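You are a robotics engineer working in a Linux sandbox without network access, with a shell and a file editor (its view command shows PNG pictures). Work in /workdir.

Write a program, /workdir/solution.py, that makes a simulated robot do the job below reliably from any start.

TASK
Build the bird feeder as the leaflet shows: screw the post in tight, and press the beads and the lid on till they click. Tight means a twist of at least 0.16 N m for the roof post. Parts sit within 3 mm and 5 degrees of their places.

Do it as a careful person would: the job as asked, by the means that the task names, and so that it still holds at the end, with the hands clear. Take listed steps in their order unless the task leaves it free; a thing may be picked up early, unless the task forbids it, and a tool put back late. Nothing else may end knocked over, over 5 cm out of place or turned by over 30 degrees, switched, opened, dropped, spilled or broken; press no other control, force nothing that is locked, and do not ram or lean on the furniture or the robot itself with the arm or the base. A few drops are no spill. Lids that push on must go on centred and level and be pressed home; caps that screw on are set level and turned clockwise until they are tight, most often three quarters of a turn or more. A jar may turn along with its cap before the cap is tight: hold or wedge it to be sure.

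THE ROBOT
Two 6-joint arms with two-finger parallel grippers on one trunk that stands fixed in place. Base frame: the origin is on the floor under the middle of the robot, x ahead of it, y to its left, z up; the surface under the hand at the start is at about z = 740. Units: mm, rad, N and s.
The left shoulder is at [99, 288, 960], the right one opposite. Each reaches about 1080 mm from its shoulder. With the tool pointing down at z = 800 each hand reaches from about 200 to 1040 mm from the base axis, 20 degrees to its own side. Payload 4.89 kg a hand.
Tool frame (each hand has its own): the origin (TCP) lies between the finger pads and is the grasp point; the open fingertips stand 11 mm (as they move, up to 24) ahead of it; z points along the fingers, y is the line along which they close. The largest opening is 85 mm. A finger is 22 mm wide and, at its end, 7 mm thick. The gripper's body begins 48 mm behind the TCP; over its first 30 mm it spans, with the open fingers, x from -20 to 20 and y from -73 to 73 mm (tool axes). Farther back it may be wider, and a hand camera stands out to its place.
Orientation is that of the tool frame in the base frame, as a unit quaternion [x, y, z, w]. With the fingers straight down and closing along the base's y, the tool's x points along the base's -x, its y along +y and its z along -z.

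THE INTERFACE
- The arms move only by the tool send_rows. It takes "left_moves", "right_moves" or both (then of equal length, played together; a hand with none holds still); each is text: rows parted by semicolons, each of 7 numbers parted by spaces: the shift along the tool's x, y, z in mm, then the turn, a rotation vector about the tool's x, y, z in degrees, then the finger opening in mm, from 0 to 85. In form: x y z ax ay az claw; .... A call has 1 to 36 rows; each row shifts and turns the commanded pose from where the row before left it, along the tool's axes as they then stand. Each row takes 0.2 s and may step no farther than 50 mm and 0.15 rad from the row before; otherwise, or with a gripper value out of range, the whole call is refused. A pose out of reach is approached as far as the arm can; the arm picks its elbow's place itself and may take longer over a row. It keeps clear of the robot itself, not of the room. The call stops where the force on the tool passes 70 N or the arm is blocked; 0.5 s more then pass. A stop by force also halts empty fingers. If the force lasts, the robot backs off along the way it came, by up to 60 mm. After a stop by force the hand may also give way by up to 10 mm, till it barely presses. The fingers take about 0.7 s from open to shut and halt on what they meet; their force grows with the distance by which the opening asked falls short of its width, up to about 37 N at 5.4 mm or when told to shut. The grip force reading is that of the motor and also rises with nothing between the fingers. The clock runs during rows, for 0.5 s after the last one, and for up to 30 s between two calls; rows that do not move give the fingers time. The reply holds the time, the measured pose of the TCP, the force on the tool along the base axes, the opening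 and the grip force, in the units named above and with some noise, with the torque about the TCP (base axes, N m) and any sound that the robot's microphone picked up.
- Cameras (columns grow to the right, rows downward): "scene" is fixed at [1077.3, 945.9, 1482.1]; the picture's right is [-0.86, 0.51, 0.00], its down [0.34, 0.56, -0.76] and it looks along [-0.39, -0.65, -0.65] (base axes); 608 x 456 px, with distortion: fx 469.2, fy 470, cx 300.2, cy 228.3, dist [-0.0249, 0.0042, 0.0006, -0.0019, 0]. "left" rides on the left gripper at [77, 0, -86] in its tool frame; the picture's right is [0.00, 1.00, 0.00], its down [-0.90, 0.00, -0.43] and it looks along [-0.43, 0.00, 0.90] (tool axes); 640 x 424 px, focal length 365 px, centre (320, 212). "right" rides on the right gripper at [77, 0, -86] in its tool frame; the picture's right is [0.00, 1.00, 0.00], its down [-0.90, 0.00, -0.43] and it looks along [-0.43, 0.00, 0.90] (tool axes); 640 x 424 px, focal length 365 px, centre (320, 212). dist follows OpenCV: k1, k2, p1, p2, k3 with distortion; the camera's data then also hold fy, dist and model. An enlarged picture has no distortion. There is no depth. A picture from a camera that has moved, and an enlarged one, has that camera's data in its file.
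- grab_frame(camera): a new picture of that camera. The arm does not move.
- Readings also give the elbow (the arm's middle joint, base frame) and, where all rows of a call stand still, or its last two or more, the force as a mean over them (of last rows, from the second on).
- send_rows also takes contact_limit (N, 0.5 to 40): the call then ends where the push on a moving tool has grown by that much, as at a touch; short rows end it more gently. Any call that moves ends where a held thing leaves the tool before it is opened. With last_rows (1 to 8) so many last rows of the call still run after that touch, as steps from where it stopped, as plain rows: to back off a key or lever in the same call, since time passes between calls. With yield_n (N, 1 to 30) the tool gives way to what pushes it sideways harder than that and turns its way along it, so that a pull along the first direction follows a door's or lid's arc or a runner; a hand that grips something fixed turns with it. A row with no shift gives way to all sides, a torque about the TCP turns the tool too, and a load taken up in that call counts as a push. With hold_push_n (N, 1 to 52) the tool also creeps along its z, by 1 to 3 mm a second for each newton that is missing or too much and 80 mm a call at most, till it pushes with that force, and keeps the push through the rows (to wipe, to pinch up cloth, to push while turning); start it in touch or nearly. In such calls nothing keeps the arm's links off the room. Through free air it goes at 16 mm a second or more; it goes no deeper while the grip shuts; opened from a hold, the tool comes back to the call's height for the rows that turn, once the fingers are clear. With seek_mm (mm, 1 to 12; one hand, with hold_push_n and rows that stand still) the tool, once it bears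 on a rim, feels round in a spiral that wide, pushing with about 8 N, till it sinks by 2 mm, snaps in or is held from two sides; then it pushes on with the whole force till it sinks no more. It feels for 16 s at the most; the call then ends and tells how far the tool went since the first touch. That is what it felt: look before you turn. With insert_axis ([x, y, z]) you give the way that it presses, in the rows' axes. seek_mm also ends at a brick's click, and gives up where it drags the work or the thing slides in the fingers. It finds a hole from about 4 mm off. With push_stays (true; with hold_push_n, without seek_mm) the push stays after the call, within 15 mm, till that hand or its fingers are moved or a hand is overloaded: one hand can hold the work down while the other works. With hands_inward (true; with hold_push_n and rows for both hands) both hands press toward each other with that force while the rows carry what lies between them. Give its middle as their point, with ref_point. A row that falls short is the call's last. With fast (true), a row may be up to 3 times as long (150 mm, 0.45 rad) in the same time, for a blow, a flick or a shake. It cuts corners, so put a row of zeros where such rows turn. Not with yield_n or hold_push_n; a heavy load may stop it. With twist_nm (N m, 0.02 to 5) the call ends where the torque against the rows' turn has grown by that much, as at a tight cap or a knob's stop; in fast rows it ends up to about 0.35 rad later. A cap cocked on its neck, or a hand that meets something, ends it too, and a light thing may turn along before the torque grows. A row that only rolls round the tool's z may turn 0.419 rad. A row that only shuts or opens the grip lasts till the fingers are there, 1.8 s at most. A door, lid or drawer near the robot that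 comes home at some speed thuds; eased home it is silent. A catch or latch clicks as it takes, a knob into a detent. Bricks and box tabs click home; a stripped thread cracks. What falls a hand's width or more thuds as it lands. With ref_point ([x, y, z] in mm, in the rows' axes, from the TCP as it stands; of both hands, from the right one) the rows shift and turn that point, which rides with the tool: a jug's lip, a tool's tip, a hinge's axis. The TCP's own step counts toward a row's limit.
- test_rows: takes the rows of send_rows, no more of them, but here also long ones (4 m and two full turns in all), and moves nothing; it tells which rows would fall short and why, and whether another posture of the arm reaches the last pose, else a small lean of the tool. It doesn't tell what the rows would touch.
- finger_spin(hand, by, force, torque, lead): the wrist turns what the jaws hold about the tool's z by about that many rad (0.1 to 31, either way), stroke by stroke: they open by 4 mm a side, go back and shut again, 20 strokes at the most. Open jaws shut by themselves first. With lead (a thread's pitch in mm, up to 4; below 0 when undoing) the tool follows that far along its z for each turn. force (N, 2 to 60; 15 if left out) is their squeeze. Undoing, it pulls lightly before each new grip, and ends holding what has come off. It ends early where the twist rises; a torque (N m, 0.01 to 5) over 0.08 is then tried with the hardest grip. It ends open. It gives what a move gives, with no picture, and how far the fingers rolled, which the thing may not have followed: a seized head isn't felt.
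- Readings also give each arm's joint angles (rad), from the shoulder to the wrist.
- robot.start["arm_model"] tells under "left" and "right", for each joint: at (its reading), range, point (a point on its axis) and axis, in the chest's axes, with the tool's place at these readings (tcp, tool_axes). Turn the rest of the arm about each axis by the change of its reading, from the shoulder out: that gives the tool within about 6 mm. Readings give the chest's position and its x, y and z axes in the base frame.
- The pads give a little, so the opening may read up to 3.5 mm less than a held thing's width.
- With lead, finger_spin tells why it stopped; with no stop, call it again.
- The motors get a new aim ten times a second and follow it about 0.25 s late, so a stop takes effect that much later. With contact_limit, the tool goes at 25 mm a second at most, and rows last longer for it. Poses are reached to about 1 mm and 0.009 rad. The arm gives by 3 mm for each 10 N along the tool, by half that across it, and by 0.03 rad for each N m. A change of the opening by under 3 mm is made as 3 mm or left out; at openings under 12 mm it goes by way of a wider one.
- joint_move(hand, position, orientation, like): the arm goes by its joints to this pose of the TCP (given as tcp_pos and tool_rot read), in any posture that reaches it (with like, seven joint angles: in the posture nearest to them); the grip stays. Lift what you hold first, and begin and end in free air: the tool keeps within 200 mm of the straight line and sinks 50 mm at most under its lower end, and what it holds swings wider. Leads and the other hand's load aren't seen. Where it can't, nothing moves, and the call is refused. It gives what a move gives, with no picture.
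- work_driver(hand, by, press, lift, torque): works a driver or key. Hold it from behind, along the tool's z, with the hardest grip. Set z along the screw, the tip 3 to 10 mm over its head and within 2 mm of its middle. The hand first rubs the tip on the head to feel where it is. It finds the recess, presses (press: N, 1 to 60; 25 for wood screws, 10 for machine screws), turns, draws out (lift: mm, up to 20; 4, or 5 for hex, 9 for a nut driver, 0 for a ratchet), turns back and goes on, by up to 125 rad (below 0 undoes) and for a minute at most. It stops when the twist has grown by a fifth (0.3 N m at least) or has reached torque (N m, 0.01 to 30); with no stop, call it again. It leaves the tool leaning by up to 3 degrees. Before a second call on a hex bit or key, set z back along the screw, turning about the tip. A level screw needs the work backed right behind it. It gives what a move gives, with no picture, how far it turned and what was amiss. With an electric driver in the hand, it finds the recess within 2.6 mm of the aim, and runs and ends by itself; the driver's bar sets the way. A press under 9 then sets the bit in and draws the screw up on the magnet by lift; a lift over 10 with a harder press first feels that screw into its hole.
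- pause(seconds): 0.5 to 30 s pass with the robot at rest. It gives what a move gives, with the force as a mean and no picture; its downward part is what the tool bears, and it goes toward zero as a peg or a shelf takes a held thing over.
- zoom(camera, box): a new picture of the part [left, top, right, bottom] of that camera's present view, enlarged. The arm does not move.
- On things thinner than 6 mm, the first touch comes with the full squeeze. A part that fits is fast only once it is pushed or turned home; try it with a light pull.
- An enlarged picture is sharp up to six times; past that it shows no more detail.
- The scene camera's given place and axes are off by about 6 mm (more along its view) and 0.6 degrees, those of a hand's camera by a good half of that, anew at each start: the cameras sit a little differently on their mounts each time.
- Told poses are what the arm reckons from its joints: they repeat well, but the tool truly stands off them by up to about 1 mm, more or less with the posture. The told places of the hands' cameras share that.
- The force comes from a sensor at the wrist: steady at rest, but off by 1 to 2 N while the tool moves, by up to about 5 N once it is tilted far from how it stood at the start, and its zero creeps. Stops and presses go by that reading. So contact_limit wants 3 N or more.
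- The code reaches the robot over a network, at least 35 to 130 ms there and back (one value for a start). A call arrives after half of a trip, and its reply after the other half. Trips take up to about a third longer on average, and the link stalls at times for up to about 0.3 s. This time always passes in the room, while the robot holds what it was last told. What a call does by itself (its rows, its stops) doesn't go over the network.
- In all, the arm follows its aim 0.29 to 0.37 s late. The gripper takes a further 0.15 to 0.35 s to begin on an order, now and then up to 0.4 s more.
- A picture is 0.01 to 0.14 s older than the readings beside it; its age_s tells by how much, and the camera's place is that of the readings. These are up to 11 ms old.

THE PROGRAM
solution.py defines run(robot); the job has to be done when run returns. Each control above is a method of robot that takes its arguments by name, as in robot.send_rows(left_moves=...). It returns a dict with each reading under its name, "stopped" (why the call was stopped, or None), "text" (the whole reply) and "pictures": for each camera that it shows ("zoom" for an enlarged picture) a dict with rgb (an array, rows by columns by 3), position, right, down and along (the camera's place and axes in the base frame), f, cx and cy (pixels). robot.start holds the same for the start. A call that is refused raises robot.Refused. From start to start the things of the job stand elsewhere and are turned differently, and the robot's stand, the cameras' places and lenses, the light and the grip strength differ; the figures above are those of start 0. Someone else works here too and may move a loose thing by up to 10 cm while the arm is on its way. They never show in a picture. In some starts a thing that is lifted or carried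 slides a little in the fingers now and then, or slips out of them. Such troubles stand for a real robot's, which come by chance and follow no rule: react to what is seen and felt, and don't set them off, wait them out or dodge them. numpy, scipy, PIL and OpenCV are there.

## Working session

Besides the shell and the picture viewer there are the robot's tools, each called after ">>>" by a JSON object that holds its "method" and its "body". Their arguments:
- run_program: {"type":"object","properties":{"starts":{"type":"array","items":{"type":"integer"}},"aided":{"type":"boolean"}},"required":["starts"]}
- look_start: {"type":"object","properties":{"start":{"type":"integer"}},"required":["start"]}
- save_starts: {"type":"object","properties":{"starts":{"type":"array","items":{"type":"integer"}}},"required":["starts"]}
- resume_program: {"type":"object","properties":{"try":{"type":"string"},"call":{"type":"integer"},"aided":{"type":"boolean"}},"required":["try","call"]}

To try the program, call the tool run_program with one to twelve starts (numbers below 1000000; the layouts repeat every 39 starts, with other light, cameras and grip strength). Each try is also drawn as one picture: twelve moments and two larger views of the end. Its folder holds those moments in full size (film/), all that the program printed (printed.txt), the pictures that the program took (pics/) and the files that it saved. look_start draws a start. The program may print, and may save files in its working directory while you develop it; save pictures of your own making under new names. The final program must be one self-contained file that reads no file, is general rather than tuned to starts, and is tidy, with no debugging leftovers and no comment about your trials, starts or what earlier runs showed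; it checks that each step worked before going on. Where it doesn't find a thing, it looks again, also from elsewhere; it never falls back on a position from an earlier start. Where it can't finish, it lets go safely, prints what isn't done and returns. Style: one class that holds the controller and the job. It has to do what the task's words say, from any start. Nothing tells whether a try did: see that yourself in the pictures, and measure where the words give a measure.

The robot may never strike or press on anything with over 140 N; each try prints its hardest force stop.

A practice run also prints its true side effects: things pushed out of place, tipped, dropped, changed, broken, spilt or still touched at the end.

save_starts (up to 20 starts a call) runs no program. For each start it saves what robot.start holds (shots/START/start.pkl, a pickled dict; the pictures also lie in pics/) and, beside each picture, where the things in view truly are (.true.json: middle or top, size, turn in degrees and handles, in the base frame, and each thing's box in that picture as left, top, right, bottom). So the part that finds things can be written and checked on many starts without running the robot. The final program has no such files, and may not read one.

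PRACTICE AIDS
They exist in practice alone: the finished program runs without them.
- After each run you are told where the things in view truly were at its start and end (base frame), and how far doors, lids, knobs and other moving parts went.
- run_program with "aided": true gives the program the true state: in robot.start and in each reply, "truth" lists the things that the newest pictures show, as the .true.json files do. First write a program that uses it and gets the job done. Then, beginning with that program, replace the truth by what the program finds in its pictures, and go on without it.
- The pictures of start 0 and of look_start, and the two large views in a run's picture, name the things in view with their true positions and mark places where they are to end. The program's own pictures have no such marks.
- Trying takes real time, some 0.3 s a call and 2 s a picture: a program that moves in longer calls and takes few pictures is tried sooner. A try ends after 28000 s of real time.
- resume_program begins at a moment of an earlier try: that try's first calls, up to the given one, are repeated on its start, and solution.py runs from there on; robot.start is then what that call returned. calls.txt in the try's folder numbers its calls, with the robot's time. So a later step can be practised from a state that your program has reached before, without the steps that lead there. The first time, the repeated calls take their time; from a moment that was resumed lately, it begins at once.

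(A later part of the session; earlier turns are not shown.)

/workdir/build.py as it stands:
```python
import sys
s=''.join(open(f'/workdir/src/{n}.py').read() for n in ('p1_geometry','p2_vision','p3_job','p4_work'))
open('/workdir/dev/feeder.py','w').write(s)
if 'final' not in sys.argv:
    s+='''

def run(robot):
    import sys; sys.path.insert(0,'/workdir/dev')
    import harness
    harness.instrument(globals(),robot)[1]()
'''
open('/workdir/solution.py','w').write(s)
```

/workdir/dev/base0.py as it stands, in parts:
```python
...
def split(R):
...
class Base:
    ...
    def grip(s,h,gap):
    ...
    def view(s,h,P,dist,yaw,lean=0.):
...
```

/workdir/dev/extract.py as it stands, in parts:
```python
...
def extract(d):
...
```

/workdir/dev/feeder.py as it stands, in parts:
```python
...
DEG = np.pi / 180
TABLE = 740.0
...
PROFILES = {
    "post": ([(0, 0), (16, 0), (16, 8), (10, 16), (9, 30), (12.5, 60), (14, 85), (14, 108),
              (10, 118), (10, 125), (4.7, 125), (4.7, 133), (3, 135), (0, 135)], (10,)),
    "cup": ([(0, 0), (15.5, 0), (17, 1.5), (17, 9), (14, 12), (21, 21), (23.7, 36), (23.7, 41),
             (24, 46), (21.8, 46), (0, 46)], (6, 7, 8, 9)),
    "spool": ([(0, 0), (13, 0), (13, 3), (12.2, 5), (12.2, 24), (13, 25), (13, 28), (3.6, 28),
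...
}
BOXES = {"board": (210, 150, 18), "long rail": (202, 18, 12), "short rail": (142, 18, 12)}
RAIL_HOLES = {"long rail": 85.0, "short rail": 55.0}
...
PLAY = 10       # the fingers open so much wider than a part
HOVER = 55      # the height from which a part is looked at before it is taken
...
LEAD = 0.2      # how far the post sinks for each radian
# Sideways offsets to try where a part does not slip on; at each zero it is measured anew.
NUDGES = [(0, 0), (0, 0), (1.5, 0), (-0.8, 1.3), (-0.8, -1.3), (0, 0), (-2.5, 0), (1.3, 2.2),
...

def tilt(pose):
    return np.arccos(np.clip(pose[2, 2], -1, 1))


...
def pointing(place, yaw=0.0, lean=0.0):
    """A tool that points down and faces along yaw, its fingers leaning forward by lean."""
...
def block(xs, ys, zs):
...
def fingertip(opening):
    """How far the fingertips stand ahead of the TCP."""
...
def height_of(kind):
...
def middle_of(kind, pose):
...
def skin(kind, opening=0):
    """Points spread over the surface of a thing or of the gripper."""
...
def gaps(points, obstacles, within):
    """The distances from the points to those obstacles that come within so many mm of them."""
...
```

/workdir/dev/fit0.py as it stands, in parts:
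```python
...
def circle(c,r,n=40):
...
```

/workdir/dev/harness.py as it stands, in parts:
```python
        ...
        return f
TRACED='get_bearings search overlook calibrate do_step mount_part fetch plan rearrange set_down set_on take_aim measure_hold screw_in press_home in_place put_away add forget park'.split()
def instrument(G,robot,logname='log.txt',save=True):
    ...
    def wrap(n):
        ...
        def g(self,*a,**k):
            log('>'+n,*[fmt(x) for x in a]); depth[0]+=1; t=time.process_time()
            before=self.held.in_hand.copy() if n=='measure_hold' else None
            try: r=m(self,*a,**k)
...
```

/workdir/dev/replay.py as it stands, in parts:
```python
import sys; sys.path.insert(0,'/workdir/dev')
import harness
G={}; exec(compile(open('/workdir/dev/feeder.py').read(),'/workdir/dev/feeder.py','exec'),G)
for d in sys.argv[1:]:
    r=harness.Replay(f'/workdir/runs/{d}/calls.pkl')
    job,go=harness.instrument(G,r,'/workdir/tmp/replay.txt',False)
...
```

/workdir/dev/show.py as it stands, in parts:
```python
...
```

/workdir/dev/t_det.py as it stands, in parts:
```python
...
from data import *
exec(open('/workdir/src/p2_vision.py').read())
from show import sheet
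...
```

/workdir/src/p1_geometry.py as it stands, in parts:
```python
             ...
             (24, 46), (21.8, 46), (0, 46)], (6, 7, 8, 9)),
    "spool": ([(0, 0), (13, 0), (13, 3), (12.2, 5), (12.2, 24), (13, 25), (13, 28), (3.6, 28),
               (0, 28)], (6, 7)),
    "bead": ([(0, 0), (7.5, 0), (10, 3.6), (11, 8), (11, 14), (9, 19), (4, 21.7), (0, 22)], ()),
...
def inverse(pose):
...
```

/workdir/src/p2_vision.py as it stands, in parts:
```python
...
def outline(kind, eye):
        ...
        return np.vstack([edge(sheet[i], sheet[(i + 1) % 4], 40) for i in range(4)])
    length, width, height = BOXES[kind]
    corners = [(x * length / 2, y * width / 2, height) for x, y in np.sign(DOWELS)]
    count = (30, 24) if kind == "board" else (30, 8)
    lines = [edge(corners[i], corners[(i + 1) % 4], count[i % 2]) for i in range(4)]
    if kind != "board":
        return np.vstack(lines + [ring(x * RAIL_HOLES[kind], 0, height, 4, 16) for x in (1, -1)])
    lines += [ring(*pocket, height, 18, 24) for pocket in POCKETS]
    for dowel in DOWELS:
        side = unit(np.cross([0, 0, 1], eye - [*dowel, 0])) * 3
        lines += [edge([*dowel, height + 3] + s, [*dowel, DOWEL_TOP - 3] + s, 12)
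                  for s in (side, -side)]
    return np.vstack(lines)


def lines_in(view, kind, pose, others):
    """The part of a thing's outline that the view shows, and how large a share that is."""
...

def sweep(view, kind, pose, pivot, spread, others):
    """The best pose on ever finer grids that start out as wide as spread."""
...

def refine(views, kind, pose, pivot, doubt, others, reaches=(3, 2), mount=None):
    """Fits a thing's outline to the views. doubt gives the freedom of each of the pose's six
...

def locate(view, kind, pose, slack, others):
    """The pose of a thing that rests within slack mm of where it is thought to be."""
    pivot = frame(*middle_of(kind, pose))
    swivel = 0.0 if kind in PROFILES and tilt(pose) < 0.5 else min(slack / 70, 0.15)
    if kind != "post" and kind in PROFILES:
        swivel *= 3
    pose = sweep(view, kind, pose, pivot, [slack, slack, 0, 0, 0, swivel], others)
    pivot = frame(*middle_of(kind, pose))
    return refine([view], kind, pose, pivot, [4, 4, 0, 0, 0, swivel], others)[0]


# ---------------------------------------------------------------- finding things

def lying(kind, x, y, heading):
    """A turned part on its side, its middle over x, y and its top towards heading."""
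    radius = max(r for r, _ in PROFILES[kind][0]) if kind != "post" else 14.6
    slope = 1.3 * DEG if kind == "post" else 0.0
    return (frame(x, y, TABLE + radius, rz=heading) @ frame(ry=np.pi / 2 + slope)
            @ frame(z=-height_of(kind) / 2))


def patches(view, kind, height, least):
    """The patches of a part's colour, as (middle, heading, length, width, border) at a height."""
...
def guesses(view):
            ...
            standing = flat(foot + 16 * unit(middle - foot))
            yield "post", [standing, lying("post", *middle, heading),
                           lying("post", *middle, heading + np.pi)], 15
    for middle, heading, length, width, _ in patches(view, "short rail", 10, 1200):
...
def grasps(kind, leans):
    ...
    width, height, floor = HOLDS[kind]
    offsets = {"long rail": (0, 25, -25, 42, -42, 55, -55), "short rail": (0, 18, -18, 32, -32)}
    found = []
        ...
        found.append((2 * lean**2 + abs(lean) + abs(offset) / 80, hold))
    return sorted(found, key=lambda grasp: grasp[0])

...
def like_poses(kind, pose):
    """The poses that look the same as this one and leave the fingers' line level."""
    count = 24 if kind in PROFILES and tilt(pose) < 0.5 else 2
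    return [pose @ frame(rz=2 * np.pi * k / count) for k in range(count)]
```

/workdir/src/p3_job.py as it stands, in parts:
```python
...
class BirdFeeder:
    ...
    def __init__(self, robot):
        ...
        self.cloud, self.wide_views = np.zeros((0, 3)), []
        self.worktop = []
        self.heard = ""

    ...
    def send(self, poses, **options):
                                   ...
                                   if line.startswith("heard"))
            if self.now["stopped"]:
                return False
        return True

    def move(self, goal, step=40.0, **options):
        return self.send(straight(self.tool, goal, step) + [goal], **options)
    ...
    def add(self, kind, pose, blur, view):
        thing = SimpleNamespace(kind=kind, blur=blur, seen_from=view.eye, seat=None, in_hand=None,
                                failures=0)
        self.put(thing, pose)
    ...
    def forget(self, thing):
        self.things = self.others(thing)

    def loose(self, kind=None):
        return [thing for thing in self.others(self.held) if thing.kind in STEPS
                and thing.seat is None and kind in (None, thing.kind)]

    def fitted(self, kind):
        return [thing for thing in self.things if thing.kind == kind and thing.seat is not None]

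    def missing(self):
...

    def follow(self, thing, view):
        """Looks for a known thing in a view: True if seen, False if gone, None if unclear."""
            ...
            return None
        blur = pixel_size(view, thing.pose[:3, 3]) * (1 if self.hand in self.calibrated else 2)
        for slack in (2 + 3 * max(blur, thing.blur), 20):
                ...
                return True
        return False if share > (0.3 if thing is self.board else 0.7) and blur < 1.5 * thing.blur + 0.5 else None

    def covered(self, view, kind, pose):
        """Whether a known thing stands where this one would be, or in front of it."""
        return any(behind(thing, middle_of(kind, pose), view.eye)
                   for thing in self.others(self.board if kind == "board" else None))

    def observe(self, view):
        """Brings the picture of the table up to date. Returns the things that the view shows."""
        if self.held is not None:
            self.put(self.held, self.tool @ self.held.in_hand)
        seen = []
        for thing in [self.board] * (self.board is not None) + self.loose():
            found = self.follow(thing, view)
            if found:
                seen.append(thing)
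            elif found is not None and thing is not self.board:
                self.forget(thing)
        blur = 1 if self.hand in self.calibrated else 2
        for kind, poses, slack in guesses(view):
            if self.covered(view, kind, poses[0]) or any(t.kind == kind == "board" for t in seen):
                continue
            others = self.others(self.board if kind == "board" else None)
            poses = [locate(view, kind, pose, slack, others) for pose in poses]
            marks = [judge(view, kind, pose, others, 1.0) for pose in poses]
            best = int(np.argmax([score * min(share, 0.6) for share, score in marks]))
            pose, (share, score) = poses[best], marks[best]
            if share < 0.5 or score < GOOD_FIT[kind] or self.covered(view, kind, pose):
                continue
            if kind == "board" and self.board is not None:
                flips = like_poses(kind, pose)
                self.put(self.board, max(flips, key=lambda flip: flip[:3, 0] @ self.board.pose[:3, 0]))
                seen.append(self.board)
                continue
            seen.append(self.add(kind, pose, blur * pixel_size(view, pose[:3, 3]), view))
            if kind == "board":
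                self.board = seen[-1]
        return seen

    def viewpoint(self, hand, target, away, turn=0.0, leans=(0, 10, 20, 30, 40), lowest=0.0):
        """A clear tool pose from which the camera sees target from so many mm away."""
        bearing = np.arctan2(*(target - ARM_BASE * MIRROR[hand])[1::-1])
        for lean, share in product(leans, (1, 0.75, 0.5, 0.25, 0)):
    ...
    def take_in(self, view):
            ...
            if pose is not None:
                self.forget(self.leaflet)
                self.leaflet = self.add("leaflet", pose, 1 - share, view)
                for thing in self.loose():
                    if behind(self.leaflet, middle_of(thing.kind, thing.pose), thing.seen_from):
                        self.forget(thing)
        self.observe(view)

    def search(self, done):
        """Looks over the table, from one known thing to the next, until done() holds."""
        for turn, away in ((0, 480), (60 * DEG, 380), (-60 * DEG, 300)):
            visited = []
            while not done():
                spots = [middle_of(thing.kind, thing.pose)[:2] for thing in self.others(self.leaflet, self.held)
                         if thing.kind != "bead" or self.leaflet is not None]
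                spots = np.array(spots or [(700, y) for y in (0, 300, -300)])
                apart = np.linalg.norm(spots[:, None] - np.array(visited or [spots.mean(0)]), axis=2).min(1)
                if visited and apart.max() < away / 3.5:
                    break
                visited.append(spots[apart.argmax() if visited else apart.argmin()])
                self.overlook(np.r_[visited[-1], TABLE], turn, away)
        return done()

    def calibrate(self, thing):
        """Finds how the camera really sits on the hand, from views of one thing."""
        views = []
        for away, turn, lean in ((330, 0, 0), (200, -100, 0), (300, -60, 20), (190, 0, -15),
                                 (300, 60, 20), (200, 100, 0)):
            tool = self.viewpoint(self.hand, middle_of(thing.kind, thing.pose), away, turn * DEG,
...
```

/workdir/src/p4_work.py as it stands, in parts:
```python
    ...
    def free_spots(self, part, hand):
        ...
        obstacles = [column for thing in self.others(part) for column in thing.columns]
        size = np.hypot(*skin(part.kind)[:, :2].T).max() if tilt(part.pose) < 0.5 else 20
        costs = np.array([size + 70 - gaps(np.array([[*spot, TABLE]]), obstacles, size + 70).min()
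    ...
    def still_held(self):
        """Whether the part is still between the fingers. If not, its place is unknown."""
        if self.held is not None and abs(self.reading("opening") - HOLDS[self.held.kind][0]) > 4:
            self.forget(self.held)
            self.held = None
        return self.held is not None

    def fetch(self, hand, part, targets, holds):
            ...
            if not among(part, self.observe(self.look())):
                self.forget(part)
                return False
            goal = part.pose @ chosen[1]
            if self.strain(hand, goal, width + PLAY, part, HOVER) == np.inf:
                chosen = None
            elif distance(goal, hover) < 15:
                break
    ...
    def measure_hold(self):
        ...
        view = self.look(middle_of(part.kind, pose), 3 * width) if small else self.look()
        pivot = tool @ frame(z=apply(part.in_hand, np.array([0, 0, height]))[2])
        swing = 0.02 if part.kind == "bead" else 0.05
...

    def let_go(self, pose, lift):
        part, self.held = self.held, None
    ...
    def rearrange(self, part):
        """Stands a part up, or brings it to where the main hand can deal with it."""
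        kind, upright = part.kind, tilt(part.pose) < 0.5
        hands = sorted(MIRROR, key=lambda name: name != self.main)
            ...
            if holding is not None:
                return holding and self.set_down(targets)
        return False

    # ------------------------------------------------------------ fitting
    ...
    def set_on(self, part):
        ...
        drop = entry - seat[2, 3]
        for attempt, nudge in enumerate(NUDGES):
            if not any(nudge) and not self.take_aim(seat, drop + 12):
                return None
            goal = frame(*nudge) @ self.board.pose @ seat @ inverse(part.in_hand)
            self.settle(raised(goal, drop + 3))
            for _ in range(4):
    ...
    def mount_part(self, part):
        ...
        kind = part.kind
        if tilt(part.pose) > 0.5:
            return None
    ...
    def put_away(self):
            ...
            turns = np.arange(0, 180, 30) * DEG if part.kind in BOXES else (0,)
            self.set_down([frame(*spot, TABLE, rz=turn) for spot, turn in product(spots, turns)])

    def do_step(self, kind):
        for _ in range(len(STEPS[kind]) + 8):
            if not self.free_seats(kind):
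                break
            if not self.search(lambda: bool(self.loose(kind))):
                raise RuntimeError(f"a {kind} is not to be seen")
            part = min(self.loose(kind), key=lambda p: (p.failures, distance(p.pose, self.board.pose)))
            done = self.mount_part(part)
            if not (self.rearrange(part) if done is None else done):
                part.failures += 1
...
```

View /workdir/tmp/a.png

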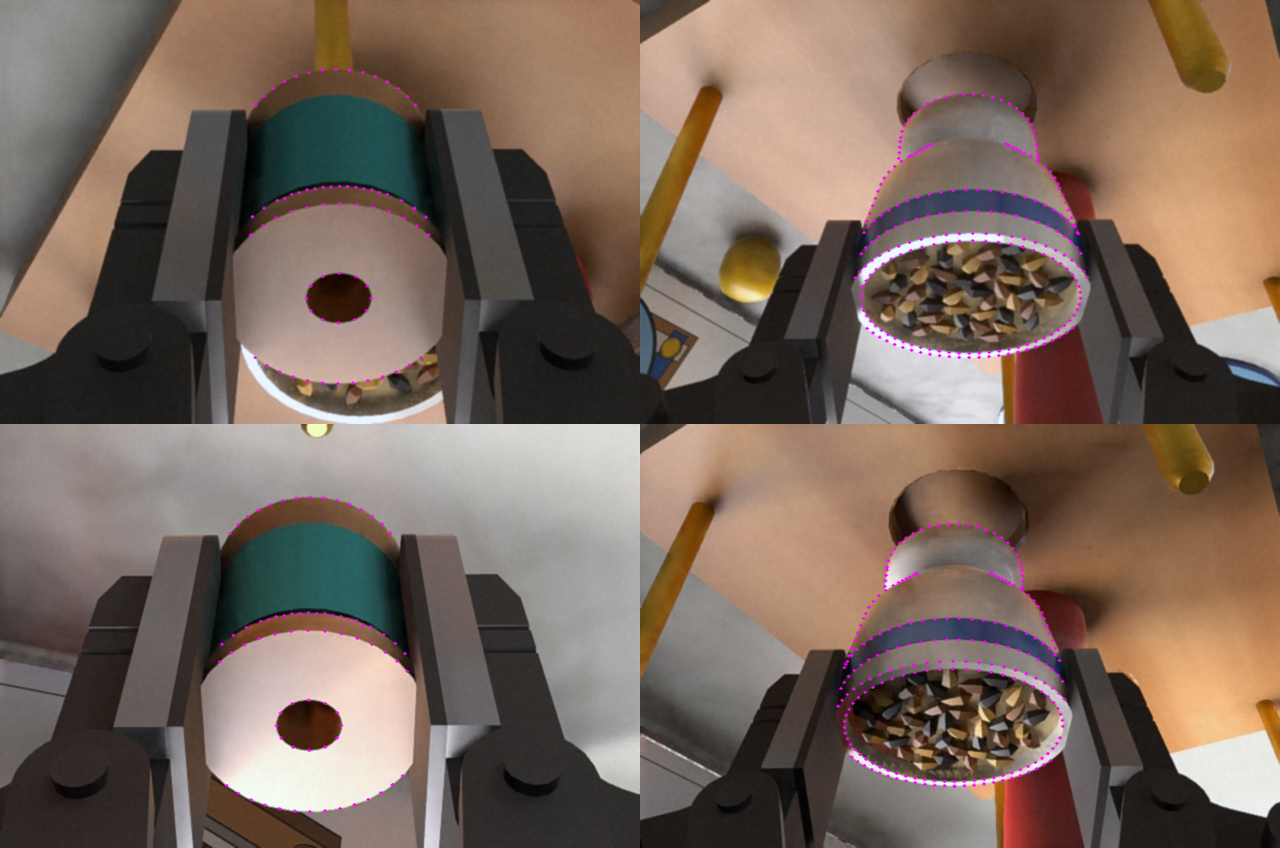

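```bash
cd /workdir && python3 - <<'E'
def sub(f,a,b,n=1):
    s=open(f).read(); assert s.count(a)>=1,(f,a); open(f,'w').write(s.replace(a,b) if n==0 else s.replace(a,b,n))
sub('src/p1_geometry.py','''(12.2, 5), (12.2, 24), (13, 25), (13, 28), (3.6, 28),
               (0, 28)], (6, 7)),''','''(12.2, 5), (12.2, 23), (13, 25), (13, 28), (3.6, 28),
               (0, 28)], (3, 6, 7)),''')
s=open('src/p2_vision.py').read()
a=s.index('def sweep('); b=s.index('def refine(')
s=s[:a]+'''def sweep(view, kind, pose, pivot, spread, others, branches=1):
    """The best pose on ever finer grids that start out as wide as spread. Of the first grid,
    so many of the best poses are followed up."""
    lines = lines_in(view, kind, pose, others)[0]
    if len(lines) < 12:
        return pose
    lines = lines[::len(lines) // 150 + 1]
    pixels = trace(view, lines, np.array([shifted(pose, pivot, change) for change in np.diag(spread)]))[0]
    width = np.percentile(np.linalg.norm(pixels - trace(view, lines, pose)[0], axis=2), 80, axis=1)
    step = 1.0
    while np.prod(2 * np.round(width / step) + 1) > 800 * branches:
        step *= 1.2
    counts = np.round(width / step).astype(int)
    cells = np.array(list(product(*(range(-n, n + 1) for n in counts))))
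    grid = cells / np.maximum(counts, 1)
    changes = np.tile(np.eye(4), (len(grid), 1, 1))
    changes[:, :3, 3] = (grid * spread)[:, :3]
    changes[:, :3, :3] = Rotation.from_rotvec((grid * spread)[:, 3:]).as_matrix()
    poses = pivot @ changes @ inverse(pivot) @ pose
    scores = support(view, lines, poses, float(np.round(step))) * (1 - 0.04 * (grid**2).sum(1))
    if step < 1.5:
        return poses[scores.argmax()]
    found = []
    for _ in range(branches):
        best = scores.argmax()
        scores[np.abs(cells - cells[best]).max(1) < 3] = 0
        found.append(sweep(view, kind, poses[best], pivot,
                           spread * np.minimum(1.5 * step / (width + 1e-9), 1), others))
    return max(found, key=lambda place: judge(view, kind, place, others)[1])


'''+s[b:]
a=s.index('# ---------------------------------------------------------------- finding things')
s=s[:a]+'''def locate_held(view, kind, pose, grip):
    """The pose of a held part that may have slid between the fingers or swung round the grip."""
    along = apply(inverse(grip), view.eye)
    pivot = grip @ frame(ry=np.arctan2(along[0], along[2]))
    swing = 0.02 if kind == "bead" else 0.05
    doubt = [2, 0.5, 2, 0.005, swing, 0.005 * (kind in BOXES)]
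    starts = pose, sweep(view, kind, pose, pivot, np.array([9, 0, 9, 0, 4 * swing, 0]), [], 3)
    fits = [refine([view], kind, start, pivot, doubt, [], (5, 3, 2))[0] for start in starts]
    scores = [judge(view, kind, fit, [])[1] for fit in fits]
    best = int(scores[1] > scores[0] + 0.03)
    return fits[best] if scores[best] > GOOD_FIT[kind] else None


'''+s[a:]
s=s.replace("pivot, [slack, slack, 0, 0, 0, swivel], others)","pivot, np.array([slack, slack, 0, 0, 0, swivel]), others)")
open('src/p2_vision.py','w').write(s)
s=open('src/p4_work.py').read()
a=s.index('        pivot = tool @ frame(z=apply(part.in_hand'); b=s.index('    def let_go(')
s=s[:a]+'''        grip = tool @ frame(z=apply(part.in_hand, np.array([0, 0, height]))[2])
        pose = locate_held(view, part.kind, pose, grip)
        if pose is not None:
            part.in_hand = inverse(tool) @ pose
        return pose is not None

'''+s[b:]
open('src/p4_work.py','w').write(s)
E
python3 build.py
cat > dev/t_held.py <<'E'
from t_prof import *
import time
rng=np.random.default_rng(0); res={}; t0=time.time(); n=0
for d in sys.argv[1:]:
    L=[l for l in extract(d) if l['by']=='measure_hold']; last=None
    for l in L:
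        kind,ih=l['before']['held']
        if kind=='short rail' and last==kind and rng.random()<.85: continue
        last=kind
        v=V(l); tool=l['tool']; h=HOLDS[kind][1]
        def run(ih):
            p=locate_held(v,kind,tool@ih,tool@frame(z=apply(ih,np.array([0,0,h]))[2]))
            return None if p is None else inverse(tool)@p
        ref=run(ih)
        if ref is None: print(d,l['n'],kind,'None'); continue
        e=ref[:3,3]-ih[:3,3]; errs=[]
        for k in range(4):
            g=frame(z=apply(ref,np.array([0,0,h]))[2])
            p=run(shifted(ref,g,[rng.uniform(-6,6),0,rng.uniform(-6,6),0,rng.uniform(-.13,.13)*(kind!='bead'),0])); n+=1
            errs.append(99 if p is None else np.linalg.norm(p[:3,3]-ref[:3,3]))
        res.setdefault(kind,[]).extend(errs)
        if max(errs)>1 or np.abs(e).max()>1.5: print(d,l['n'],kind,e.round(1),np.degrees(turn_of(ref@inverse(ih))).round(1),np.round(errs,1),'%.2f'%judge(v,kind,tool@ref,[])[1])
print((time.time()-t0)/n); print({k:np.percentile(v,[50,90,100]).round(2).tolist() for k,v in res.items()})
E
cd dev && python3 t_held.py 015_start17 017_start17 017_start3 017_start14
```

```text
015_start17 28 post [ 0.1 -0.7  0.5] [ 0.1 -0.2  0.1] [0.2 1.9 0.9 0.5] 0.62
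015_start17 173 long rail [ 0.5 -0.2  1.1] [ 0.  -0.2  0.1] [1.2 0.4 1.2 1.3] 0.82
015_start17 186 long rail [-0.9 -0.3  0.7] [ 0.  -0.1  0.1] [1.8 1.7 1.6 0.4] 0.83
015_start17 202 short rail [-0.3  0.2  1.3] [ 0. -0.  0.] [1.3 2.5 1.4 3.7] 0.63
015_start17 211 short rail [-0.1  0.3  1.1] [ 0. -0. -0.] [2.9 2.4 0.8 2.2] 0.63
015_start17 235 short rail [-0.8  0.2  1.4] [0.1 0.  0.1] [1.5 2.4 2.  3.9] 0.60
015_start17 264 short rail [-0.9  0.1  1.8] [-0.   0.2 -0.1] [2.8 0.9 1.7 2. ] 0.62
015_start17 286 short rail [-0.2  0.2  1.3] [-0.   0.  -0.1] [3.2 3.3 2.4 2.3] 0.61
015_start17 311 short rail [-0.5  0.2  1.7] [0.  0.3 0.1] [3.  2.9 2.7 3.8] 0.62
015_start17 343 short rail [-0.3  0.4  1.4] [0.  0.1 0. ] [2.1 2.6 1.7 1.9] 0.62
015_start17 349 short rail [0.  0.4 1.2] [-0.   0.1 -0.1] [0.7 2.7 1.8 2.2] 0.84
015_start17 390 short rail [-0.5  0.2  1.5] [ 0.   0.1 -0. ] [2.  2.4 2.1 3.7] 0.64
015_start17 393 short rail [-0.7  0.1  1.6] [-0.   0.2 -0.1] [5.1 2.  2.4 2.7] 0.63
015_start17 426 short rail [-0.3  0.5  1.2] [-0.  -0.1 -0.1] [1.6 2.  1.5 1.9] 0.86
015_start17 439 short rail [-0.8  0.   1.6] [-0.   0.1 -0. ] [2.5 2.6 2.3 2.7] 0.61
015_start17 442 short rail [-0.7  0.   1.5] [0.  0.2 0. ] [1.9 1.6 1.1 2.3] 0.64
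017_start17 30 post [-0.4 -0.8 -0. ] [ 0.2 -0.6  0.2] [1.  0.3 1.  0.3] 0.61
017_start17 162 spool [-2.9  0.5  0.3] [ 0.1 -0.   0.1] [0.  0.1 0.  0. ] 0.76
017_start3 36 post [-1.  -0.3  1.1] [-0.1  0.3 -0.1] [1.6 2.  1.7 5.8] 0.74
017_start3 49 post [-0.5 -0.3  1.6] [ 0.  -0.5  0. ] [0.3 0.6 0.6 0.1] 0.70
017_start3 149 cup [-0.6 -0.4  1.5] [-0.1  0.1 -0.1] [0.1 0.1 0.1 0.1] 0.71
017_start3 193 spool [ 2.4 -0.3  0.5] [0.  0.1 0. ] [0. 0. 0. 0.] 0.86
017_start3 209 spool [-2.5  0.   1. ] [-0.  -0.5 -0. ] [0. 0. 0. 0.] 0.70
017_start3 216 spool [ 7.4  0.1 -5.1] [-0.   5.9 -0. ] [0. 0. 0. 0.] 0.70
017_start3 236 spool [ 6.8  0.  -3.7] [-0.   6.8 -0. ] [0.  0.  0.  0.1] 0.71
017_start3 262 spool [ 7.3  0.1 -3.8] [0.  6.9 0. ] [0. 0. 0. 0.] 0.68
017_start3 272 spool [ 6.9 -0.1 -3.9] [0.  6.9 0. ] [0. 0. 0. 0.] 0.79
017_start14 48 post [  1.   -0.4 -12.7] [-0.   8.4 -0. ] [1.2 5.5 1.6 1.8] 0.54
0.2051186404138241
{'post': [0.78, 1.92, 5.83], 'cup': [0.03, 0.1, 0.12], 'spool': [0.02, 0.06, 0.1], 'long rail': [1.23, 1.71, 1.75], 'short rail': [2.29, 3.33, 5.11]}
```

```bash
cd /workdir/dev && cat > t_ov.py <<'E'
from t_prof import *
def ov(v,kind,pose,o=None,col=(255,0,255),others=()):
    if o is None: o=np.clip(v.rgb,0,255).astype(np.uint8).copy()
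    for u in project(v,apply(pose,lines_in(v,kind,pose,list(others))[0][:,:3])): cv2.circle(o,(int(u[0]*16),int(u[1]*16)),12,col,-1,cv2.LINE_AA,4)
    return o
def get(d,n): return [l for l in extract(d) if l['n']==n][0]
if __name__=='__main__':
    ims=[]
    for a in sys.argv[1:]:
        d,n=a.split(':'); l=get(d,int(n)); v=V(l); kind,ih=l['before']['held']; tool=l['tool']
        p=locate_held(v,kind,tool@ih,tool@frame(z=apply(ih,np.array([0,0,HOLDS[kind][1]]))[2]))
        o=ov(v,kind,tool@ih,col=(0,255,0))
        ims.append(o if p is None else ov(v,kind,p,o))
    sheet(ims,'/workdir/tmp/a.png',2,1.25)
E
python3 t_ov.py 017_start14:48 017_start3:36 015_start17:214 015_start17:173; grep -B3 -A12 "#48 " ../runs/017_start14/log.txt | cut -c1-150
```

```text
  >set_down [7]
   #47 l t132 n20  p[750.3, 106.8, 899.6] F[0.6, 1.5, -1.9] T-0.25 o26.5 
   >measure_hold
    #48 grab_frame
   <measure_hold True post d[0.14, -0.32, 0.45] rot[0.1, -0.2, -0.0] (0.1s)
   #49 grab_frame
   #50 l t134 n7  p[751.6, 107.1, 850.6] F[0.9, 2.1, -0.6] T-0.32 o26.5 
   #51 l t136 n5  p[751.2, 106.8, 849.8] F[1.2, 2.0, -1.2] T-0.33 o26.5 
   #52 l t138 n15 {'contact_limit': 3} p[751.3, 107.0, 844.3] F[0.6, 2.2, -0.1] T-0.33 o26.5 stopped in row 9 (left hand): the force on the tool chang
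   #53 l t140 n1  p[751.3, 107.1, 844.2] F[0.1, 2.4, -0.5] T-0.33 o38.0 
   #54 l t141 n5  p[751.6, 107.0, 919.7] F[0.9, 2.2, -1.5] T-0.37 o38.0 
   #55 grab_frame
  <set_down True  (0.9s)
 <rearrange True  (8.1s)
 >search f
 <search True  (0.0s)
```

View /workdir/tmp/a.png

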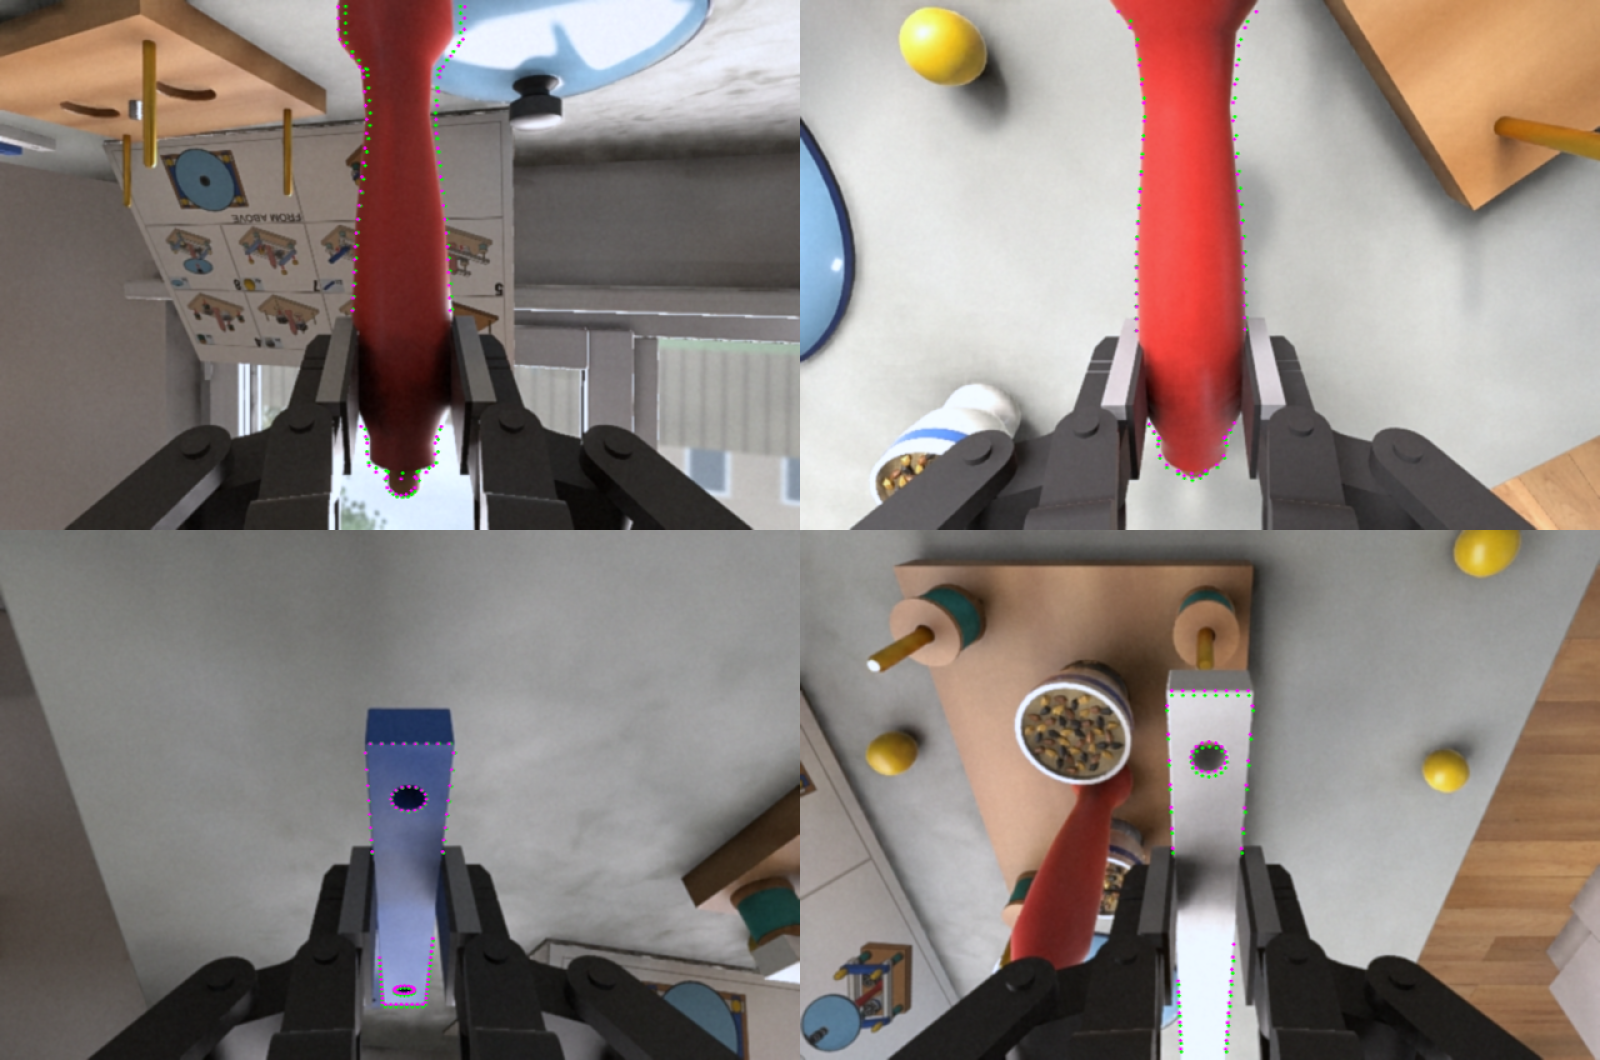

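```bash
cd /workdir && python3 - <<'E'
s=open('src/p2_vision.py').read()
a=s.index('    length, width, height = BOXES[kind]\n    corners'); b=s.index('    lines += [ring(*pocket')
s=s[:a]+'''    length, width, height = BOXES[kind]
    half, middle = np.array(BOXES[kind]) / 2, np.array([0, 0, height / 2])
    facing = np.sign(eye - middle) * (np.abs(eye - middle) > half)
    lines = []
    for first, second in combinations(block((-1, 1), (-1, 1), (-1, 1)), 2):
        on_top = first[2] == second[2] == 1
        if ((first != second).sum() == 1 and ((first == second) & (first == facing)).any()
                and (on_top or kind != "board")):
            count = int(np.clip(np.abs(first - second) @ half / 1.5, 0, 28))
            lines.append(edge(middle + first * half, middle + second * half, count))
    if kind != "board":
        lines += [ring(x * RAIL_HOLES[kind], 0, height * (facing[2] > 0), 4, 20)
                  for x in (1, -1) if facing[2]]
        return np.vstack(lines)
'''+s[b:]
s=s.replace("best = int(scores[1] > scores[0] + 0.03)","best = int(scores[1] > scores[0] + 0.06)")
open('src/p2_vision.py','w').write(s)
E
python3 build.py; cd dev; sed -i 's/rng.uniform(-6,6),0,rng.uniform(-6,6),0,rng.uniform(-.13,.13)/rng.uniform(-4,4),0,rng.uniform(-3,3),0,rng.uniform(-.05,.05)/' t_held.py; python3 t_held.py 015_start17 017_start3 017_start14 | grep -v spool
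```

```text
015_start17 28 post [ 0.1 -0.7  0.5] [ 0.1 -0.2  0.1] [1.  0.7 0.9 0.6] 0.62
015_start17 202 short rail [-0.4  0.2  1.5] [ 0.  -0.1  0. ] [1.3 1.4 1.1 1.1] 0.57
015_start17 211 short rail [-0.3  0.3  1.4] [ 0.  -0.1 -0. ] [1.2 1.2 0.5 0.7] 0.57
015_start17 235 short rail [-0.8  0.1  1.5] [ 0.1 -0.   0.1] [0.5 1.4 0.7 1.4] 0.58
015_start17 264 short rail [-1.1  0.1  2. ] [-0.   0.1 -0.1] [1.  0.5 1.3 1.7] 0.57
015_start17 286 short rail [-0.6  0.2  1.7] [-0.  -0.  -0.2] [1.3 1.8 1.3 0.8] 0.58
015_start17 311 short rail [-0.3  0.2  1.5] [0.  0.4 0. ] [0.5 1.8 1.7 0.9] 0.59
015_start17 343 short rail [-0.2  0.4  1.4] [0. 0. 0.] [1.3 0.7 0.2 1.8] 0.59
015_start17 390 short rail [-0.6  0.2  1.6] [ 0.  0. -0.] [1.2 2.3 1.  1.5] 0.58
015_start17 393 short rail [-0.7  0.   1.7] [-0.   0.1 -0.1] [1.  0.5 1.3 2.1] 0.56
015_start17 439 short rail [-0.8  0.   1.7] [-0.   0.1 -0.1] [1.9 0.2 2.2 2.6] 0.56
017_start3 36 post [-1.  -0.3  1.1] [-0.1  0.3 -0.1] [3.3 5.2 4.8 1.3] 0.74
017_start3 49 post [-0.5 -0.3  1.6] [ 0.  -0.5  0. ] [3.5 0.2 1.7 0.6] 0.70
017_start3 149 cup [-0.6 -0.4  1.5] [-0.1  0.1 -0.1] [0.  0.  0.1 0. ] 0.71
017_start14 48 post [ 0.1 -0.3  0.5] [-0.  -0.3 -0. ] [8.7 9.1 7.7 7.8] 0.49
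017_start14 63 post [-0.5 -0.3  0.5] [-0.1  0.2 -0.1] [0.3 0.1 0.7 1.5] 0.68
0.19026866814364557
```

```bash
cd /workdir && python3 - <<'E'
def sub(f,a,b,n=1):
    s=open(f).read(); assert s.count(a)>=1,(f,a); open(f,'w').write(s.replace(a,b) if n==0 else s.replace(a,b,n))
def cut(f,a,b,new):
    s=open(f).read(); i=s.index(a); j=s.index(b,i); open(f,'w').write(s[:i]+new+s[j:])
G,Vn,J,W=('src/%s.py'%n for n in ('p1_geometry','p2_vision','p3_job','p4_work'))
sub(G,'''BOXES = {''','''# A turned part on its side: the height of its middle, and how far its top end points down.
ON_SIDE = {"post": (14.6, 1.3 * DEG), "cup": (21, -11 * DEG), "spool": (13, 0), "bead": (11, 0)}
BOXES = {''')
cut(G,'# Sideways offsets to try','\n\n\n# ---','''# Offsets to try, along and across the hand, where a part does not slip on. At each zero the
# part and the board are measured anew.
NUDGES = [(0, 0), (0, 0), (1.5, 0), (-1.5, 0), (0, 1.3), (0, -1.3), (0, 0), (2.8, 0), (-2.8, 0)]''')
cut(Vn,'def locate(view','def locate_held','''def locate(view, kind, pose, slack, others):
    """The pose of a thing that rests within slack mm of where it is thought to be."""
    if kind in BOXES or kind == "post" and on_side(pose):
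        swivel = min(slack / 70, 0.15)
    else:
        swivel = 0.4 * on_side(pose)
    found = []
    for turn in (0, np.pi) if on_side(pose) else (0,):
        pivot = frame(*middle_of(kind, pose))
        place = sweep(view, kind, shifted(pose, pivot, [0, 0, 0, 0, 0, turn]), pivot,
                      np.array([slack, slack, 0, 0, 0, swivel]), others)
        pivot = frame(*middle_of(kind, place))
        found.append(refine([view], kind, place, pivot, [4, 4, 0, 0, 0, swivel], others)[0])
    return max(found, key=lambda place: judge(view, kind, place, others)[1])


''')
cut(Vn,'def lying(','def patches(','''def lying(kind, x, y, heading):
    """A turned part on its side, its middle over x, y and its top towards heading."""
    height, slope = ON_SIDE[kind]
    return (frame(x, y, TABLE + height, rz=heading) @ frame(ry=np.pi / 2 + slope)
            @ frame(z=-height_of(kind) / 2))


''')
sub(Vn,'''[standing, lying("post", *middle, heading),
                           lying("post", *middle, heading + np.pi)], 15''','''[standing, lying("post", *middle, heading)], 15''')
sub(G,'''def tilt(pose):
    return np.arccos(np.clip(pose[2, 2], -1, 1))
''','''def on_side(pose):
    return pose[2, 2] < 0.7
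''')
sub(Vn,'count = 24 if kind in PROFILES and tilt(pose) < 0.5 else 2','count = 24 if kind in PROFILES and not on_side(pose) else 2')
sub(W,'and tilt(pose) < 0.5','and not on_side(pose)')
sub(W,'np.hypot(*skin(part.kind)[:, :2].T).max() if tilt(part.pose) < 0.5 else 20','np.hypot(*skin(part.kind)[:, :2].T).max()')
sub(W,'part.kind, tilt(part.pose) < 0.5','part.kind, not on_side(part.pose)')
sub(W,'if tilt(part.pose) > 0.5:','if on_side(part.pose):')
cut(Vn,'    offsets = {"long rail"','    return sorted(found','''    offsets = {"long rail": (0, 25, -25, 42, -42, 55, -55), "short rail": (0, 18, -18, 32, -32),
               "post": (0,)}
    found = []
    for lean, offset in product(np.array(leans) * DEG, offsets.get(kind, (0, 5, -5))):
        depth = (height - floor - 11 * abs(np.sin(lean))) / np.cos(lean)
        hold = pointing((offset, 0, height), 0, lean) @ frame(z=max(depth, -2) - fingertip(width))
        found.append((2 * lean**2 + abs(lean) + abs(offset) / (80 if kind in BOXES else 3), hold))
''')
# job
sub(J,'''            if self.now["stopped"]:
                return False
''','''            if self.now["stopped"]:
                if "left the tool" in self.now["stopped"]:
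                    self.lose_held()
                return False
''')
sub(J,'''seat=None, in_hand=None,
                                failures=0)''','''seat=None, in_hand=None,
                                failures=0, moved=False)''')
sub(J,'''        self.things = self.others(thing)
''','''        self.things = self.others(thing)
        self.last_missed = thing.pose[:2, 3]

    def lose_held(self):
        if self.held is not None:
            self.put(self.held, self.tool @ self.held.in_hand)
            self.forget(self.held)
            self.held = None
''')
sub(J,'''        self.worktop = []
''','''        self.worktop, self.last_missed = np.zeros((0, 2)), None
''')
sub(J,'''                self.forget(self.leaflet)
''','''                self.things = self.others(self.leaflet)
''')
cut(J,'    def covered(','    def viewpoint(','''    def covered(self, view, kind, pose):
        """Whether a known thing stands where this one would be, or in front of it."""
        others = self.others(self.board if kind == "board" else None)
        obstacles = [column for thing in others for column in thing.columns]
        return (any(behind(thing, middle_of(kind, pose), view.eye) for thing in others)
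                or kind != "board" and gaps(apply(pose, skin(kind)), obstacles, 1).min() < -8)

    def observe(self, view):
        """Brings the picture of the table up to date. Returns the things that the view shows."""
        if self.held is not None:
            self.put(self.held, self.tool @ self.held.in_hand)
        seen = []
        for thing in [self.board] * (self.board is not None) + self.loose():
            found = self.follow(thing, view)
            if found and not any(behind(other, middle_of(thing.kind, thing.pose), view.eye)
                                 for other in seen if other.kind == thing.kind):
                seen.append(thing)
            elif found is not None and thing is not self.board:
                self.forget(thing)
        wanted = self.missing() + [thing.kind for thing in self.loose()]
        wanted += ["board"] * (not among(self.board, seen))
        for kind, poses, slack in guesses(view):
            if kind not in wanted or self.covered(view, kind, poses[0]):
                continue
            others = self.others(self.board if kind == "board" else None)
            poses = [locate(view, kind, pose, slack, others) for pose in poses]
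            marks = [judge(view, kind, pose, others, 1.0) for pose in poses]
            best = int(np.argmax([score * min(share, 0.6) for share, score in marks]))
            pose, (share, score) = poses[best], marks[best]
            if share < 0.5 or score < GOOD_FIT[kind] or self.covered(view, kind, pose):
                continue
            if kind != "board" or self.board is None:
                seen.append(self.add(kind, pose, self.blur(view, pose), view))
            else:
                ahead = self.board.pose[:3, 0]
                self.put(self.board, max(like_poses(kind, pose), key=lambda like: like[:3, 0] @ ahead))
                seen.append(self.board)
            if kind == "board":
                self.board = seen[-1]
                wanted.remove(kind)
        return seen

''')
sub(J,'''        wanted = self.missing() + [thing.kind for thing in self.loose()]
        wanted += ["board"] * (not among(self.board, seen))
''','''        wanted = {*self.missing(), *(thing.kind for thing in self.loose())}
        if not among(self.board, seen):
            wanted.add("board")
''')
sub(J,'''    def follow(self, thing, view):''','''    def blur(self, view, pose):
        """About how far off a place that is read from this view may be."""
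        return pixel_size(view, pose[:3, 3]) * (1 if self.hand in self.calibrated else 2)

    def follow(self, thing, view):''')
sub(J,"blur = pixel_size(view, thing.pose[:3, 3]) * (1 if self.hand in self.calibrated else 2)","blur = self.blur(view, thing.pose)")
sub(J,'''        return False if share > (0.3 if thing is self.board else 0.7) and blur < 1.5 * thing.blur + 0.5 else None
''','''        return False if share > 0.7 and blur < 1.5 * thing.blur + 0.5 else None
''')
cut(J,'    def search(','    def calibrate(','''    def search(self, done):
        """Looks over the table until done() holds: where a thing was last missed, then from one
        known place to the next, and all that again from nearer by."""
        for turn, away in ((0, 480), (60 * DEG, 380), (-60 * DEG, 300)):
            visited = []
            while not done():
                spots = [middle_of(thing.kind, thing.pose)[:2] for thing in self.others(self.held)
                         if thing.kind not in ("leaflet", "bead")] + list(self.worktop)
                spots = np.array(spots or [(700, y) for y in (0, 300, -300)])
                if visited:
                    apart = np.linalg.norm(spots[:, None] - visited, axis=2).min(1)
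                    if apart.max() < away / 3.5:
                        break
                    visited.append(spots[apart.argmax()])
                else:
                    visited.append(spots.mean(0) if self.last_missed is None else self.last_missed)
                self.overlook(np.r_[visited[-1], TABLE], turn, away)
        return done()

''')
sub(J,'''                    if behind(self.leaflet, middle_of(thing.kind, thing.pose), thing.seen_from):
                        self.forget(thing)''','''                    if behind(self.leaflet, middle_of(thing.kind, thing.pose), thing.seen_from):
                        self.things = self.others(thing)''')
cut(W,'        if self.held is not None and abs(','        return self.held is not None','''        if self.held is not None and abs(self.reading("opening") - HOLDS[self.held.kind][0]) > 4:
            self.lose_held()
''')
sub(W,'''                self.forget(part)
                return False
            goal = part.pose''','''                self.forget(part)
                return False
            if on_side(part.pose) and part.pose[:3, 2] @ chosen[0][:3, 2] < 0:
                chosen = None
                continue
            goal = part.pose''')
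sub(W,'''                return holding and self.set_down(targets)
        return False
''','''                part.moved = True
                return holding and self.set_down(targets)
        return None

    def make_way(self, part):
        """Where the main hand has no way with a part: looks again, then moves the part, then
        whatever stands nearest to it or to the board."""
        if not part.failures and not on_side(part.pose):
            for thing in (self.board, part):
                self.overlook(thing.pose[:3, 3], away=330)
            return False
        outlines = self.board.columns + part.columns
        near = sorted(self.others(part), key=lambda thing: thing.kind == "leaflet" or gaps(
            apply(thing.pose, skin(thing.kind)), outlines, 200).min())
        for thing in [part] + [thing for thing in near if among(thing, self.loose())][:4]:
            if not thing.moved or thing is part and on_side(part.pose):
                done = self.rearrange(thing)
                if done is not None:
                    return done
        return False
''')
sub(W,'''        near = sorted(self.others(part), key=lambda thing: thing.kind == "leaflet" or gaps(
            apply(thing.pose, skin(thing.kind)), outlines, 200).min())
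        for thing in [part] + [thing for thing in near if among(thing, self.loose())][:4]:
''','''        near = sorted(self.loose(), key=lambda thing: gaps(apply(thing.pose, skin(thing.kind)),
                                                           outlines, 200).min())
        for thing in near[:5]:
''')
sub(W,'''        """Stands a part up, or brings it to where the main hand can deal with it."""''','''        """Stands a part up, or brings it to an open place. None if neither hand has a way to."""''')
sub(W,'''            goal = frame(*nudge) @ self.board.pose @ seat @ inverse(part.in_hand)
''','''            goal = self.board.pose @ seat @ inverse(part.in_hand)
            across = goal[:3, 1] * [1, 1, 0]
            goal = frame(*(nudge[0] * np.cross(across, [0, 0, 1]) + nudge[1] * across)) @ goal
''')
sub(W,'for attempt, nudge in enumerate(NUDGES):','for nudge in NUDGES:')
sub(W,'''            self.set_down([frame(*spot, TABLE, rz=turn) for spot, turn in product(spots, turns)])
''','''            self.set_down([frame(*spot, TABLE, rz=turn) for spot, turn in product(spots, turns)])
        if self.still_held():
            self.lower(self.tool[2, 3] - TABLE, 4)
            self.fingers(self.reading("opening") + PLAY)
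            self.lose_held()
            self.rise(HOVER)
''')
sub(W,'''            if not self.search(lambda: bool(self.loose(kind))):
''','''            if not self.search(lambda: kind not in self.missing()):
''')
sub(W,'self.rearrange(part) if done is None','self.make_way(part) if done is None')
sub('dev/harness.py','put_away add','put_away make_way lose_held add')
sub('dev/harness.py',"before=self.held.in_hand.copy() if n=='measure_hold' else None","before=self.held.in_hand.copy() if n=='measure_hold' else None")
E
python3 build.py; python3 dev/replay.py 017_start17 017_start0 017_start3 017_start14; grep -A22 "<get_bearings" tmp/replay.txt
```

```text
017_start17 diverged at 136: send_rows zoom
017_start0 end of record
017_start3 diverged at 39: send_rows send_rows
017_start14 diverged at 52: send_rows send_rows
<get_bearings None  
   T lid<920.3 138.4 740.0 y0.0 t0.0> 2.70
   T post<682.2 217.4 756.1 y-24.7 t88.7> 2.14
   T bead<785.0 290.6 740.0 y0.0 t0.0> 3.19
   T bead<687.9 -161.3 740.0 y0.0 t0.0> 1.30
   T cup<695.4 79.4 740.0 y0.0 t0.0> 2.31
   T cup<649.2 -13.2 740.0 y0.0 t0.0> 1.93
   T spool<740.5 -137.7 740.0 y0.0 t0.0> 1.29
   T spool<741.5 -206.9 740.0 y0.0 t0.0> 1.24
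   T short rail<990.1 -477.2 740.0 y-206.4 t0.0> 2.62
   T short rail<944.5 -402.0 740.0 y-184.5 t0.0> 2.51
   T bead<771.1 -425.7 740.0 y0.0 t0.0> 2.06
   T bead<736.1 -341.5 740.0 y0.0 t0.0> 1.74
   T spool<825.6 -451.4 740.0 y0.0 t0.0> 2.29
   T long rail<662.7 -315.3 740.0 y-269.4 t0.0> 2.18
   T long rail<910.2 -340.6 740.0 y-6.9 t0.0> 2.26
   T board<895.4 -123.6 740.0 y-262.0 t0.0> 1.14
   T leaflet<1019.8 -97.3 740.0 y0.0 t0.0> 0.22
   T spool<888.5 -464.1 740.0 y0.0 t0.0> 2.29 (15.5s)
>do_step post
 >search f
 <search True  (0.0s)
 >mount_part post<682.2 217.4 756.1 y-24.7 t88.7>
```

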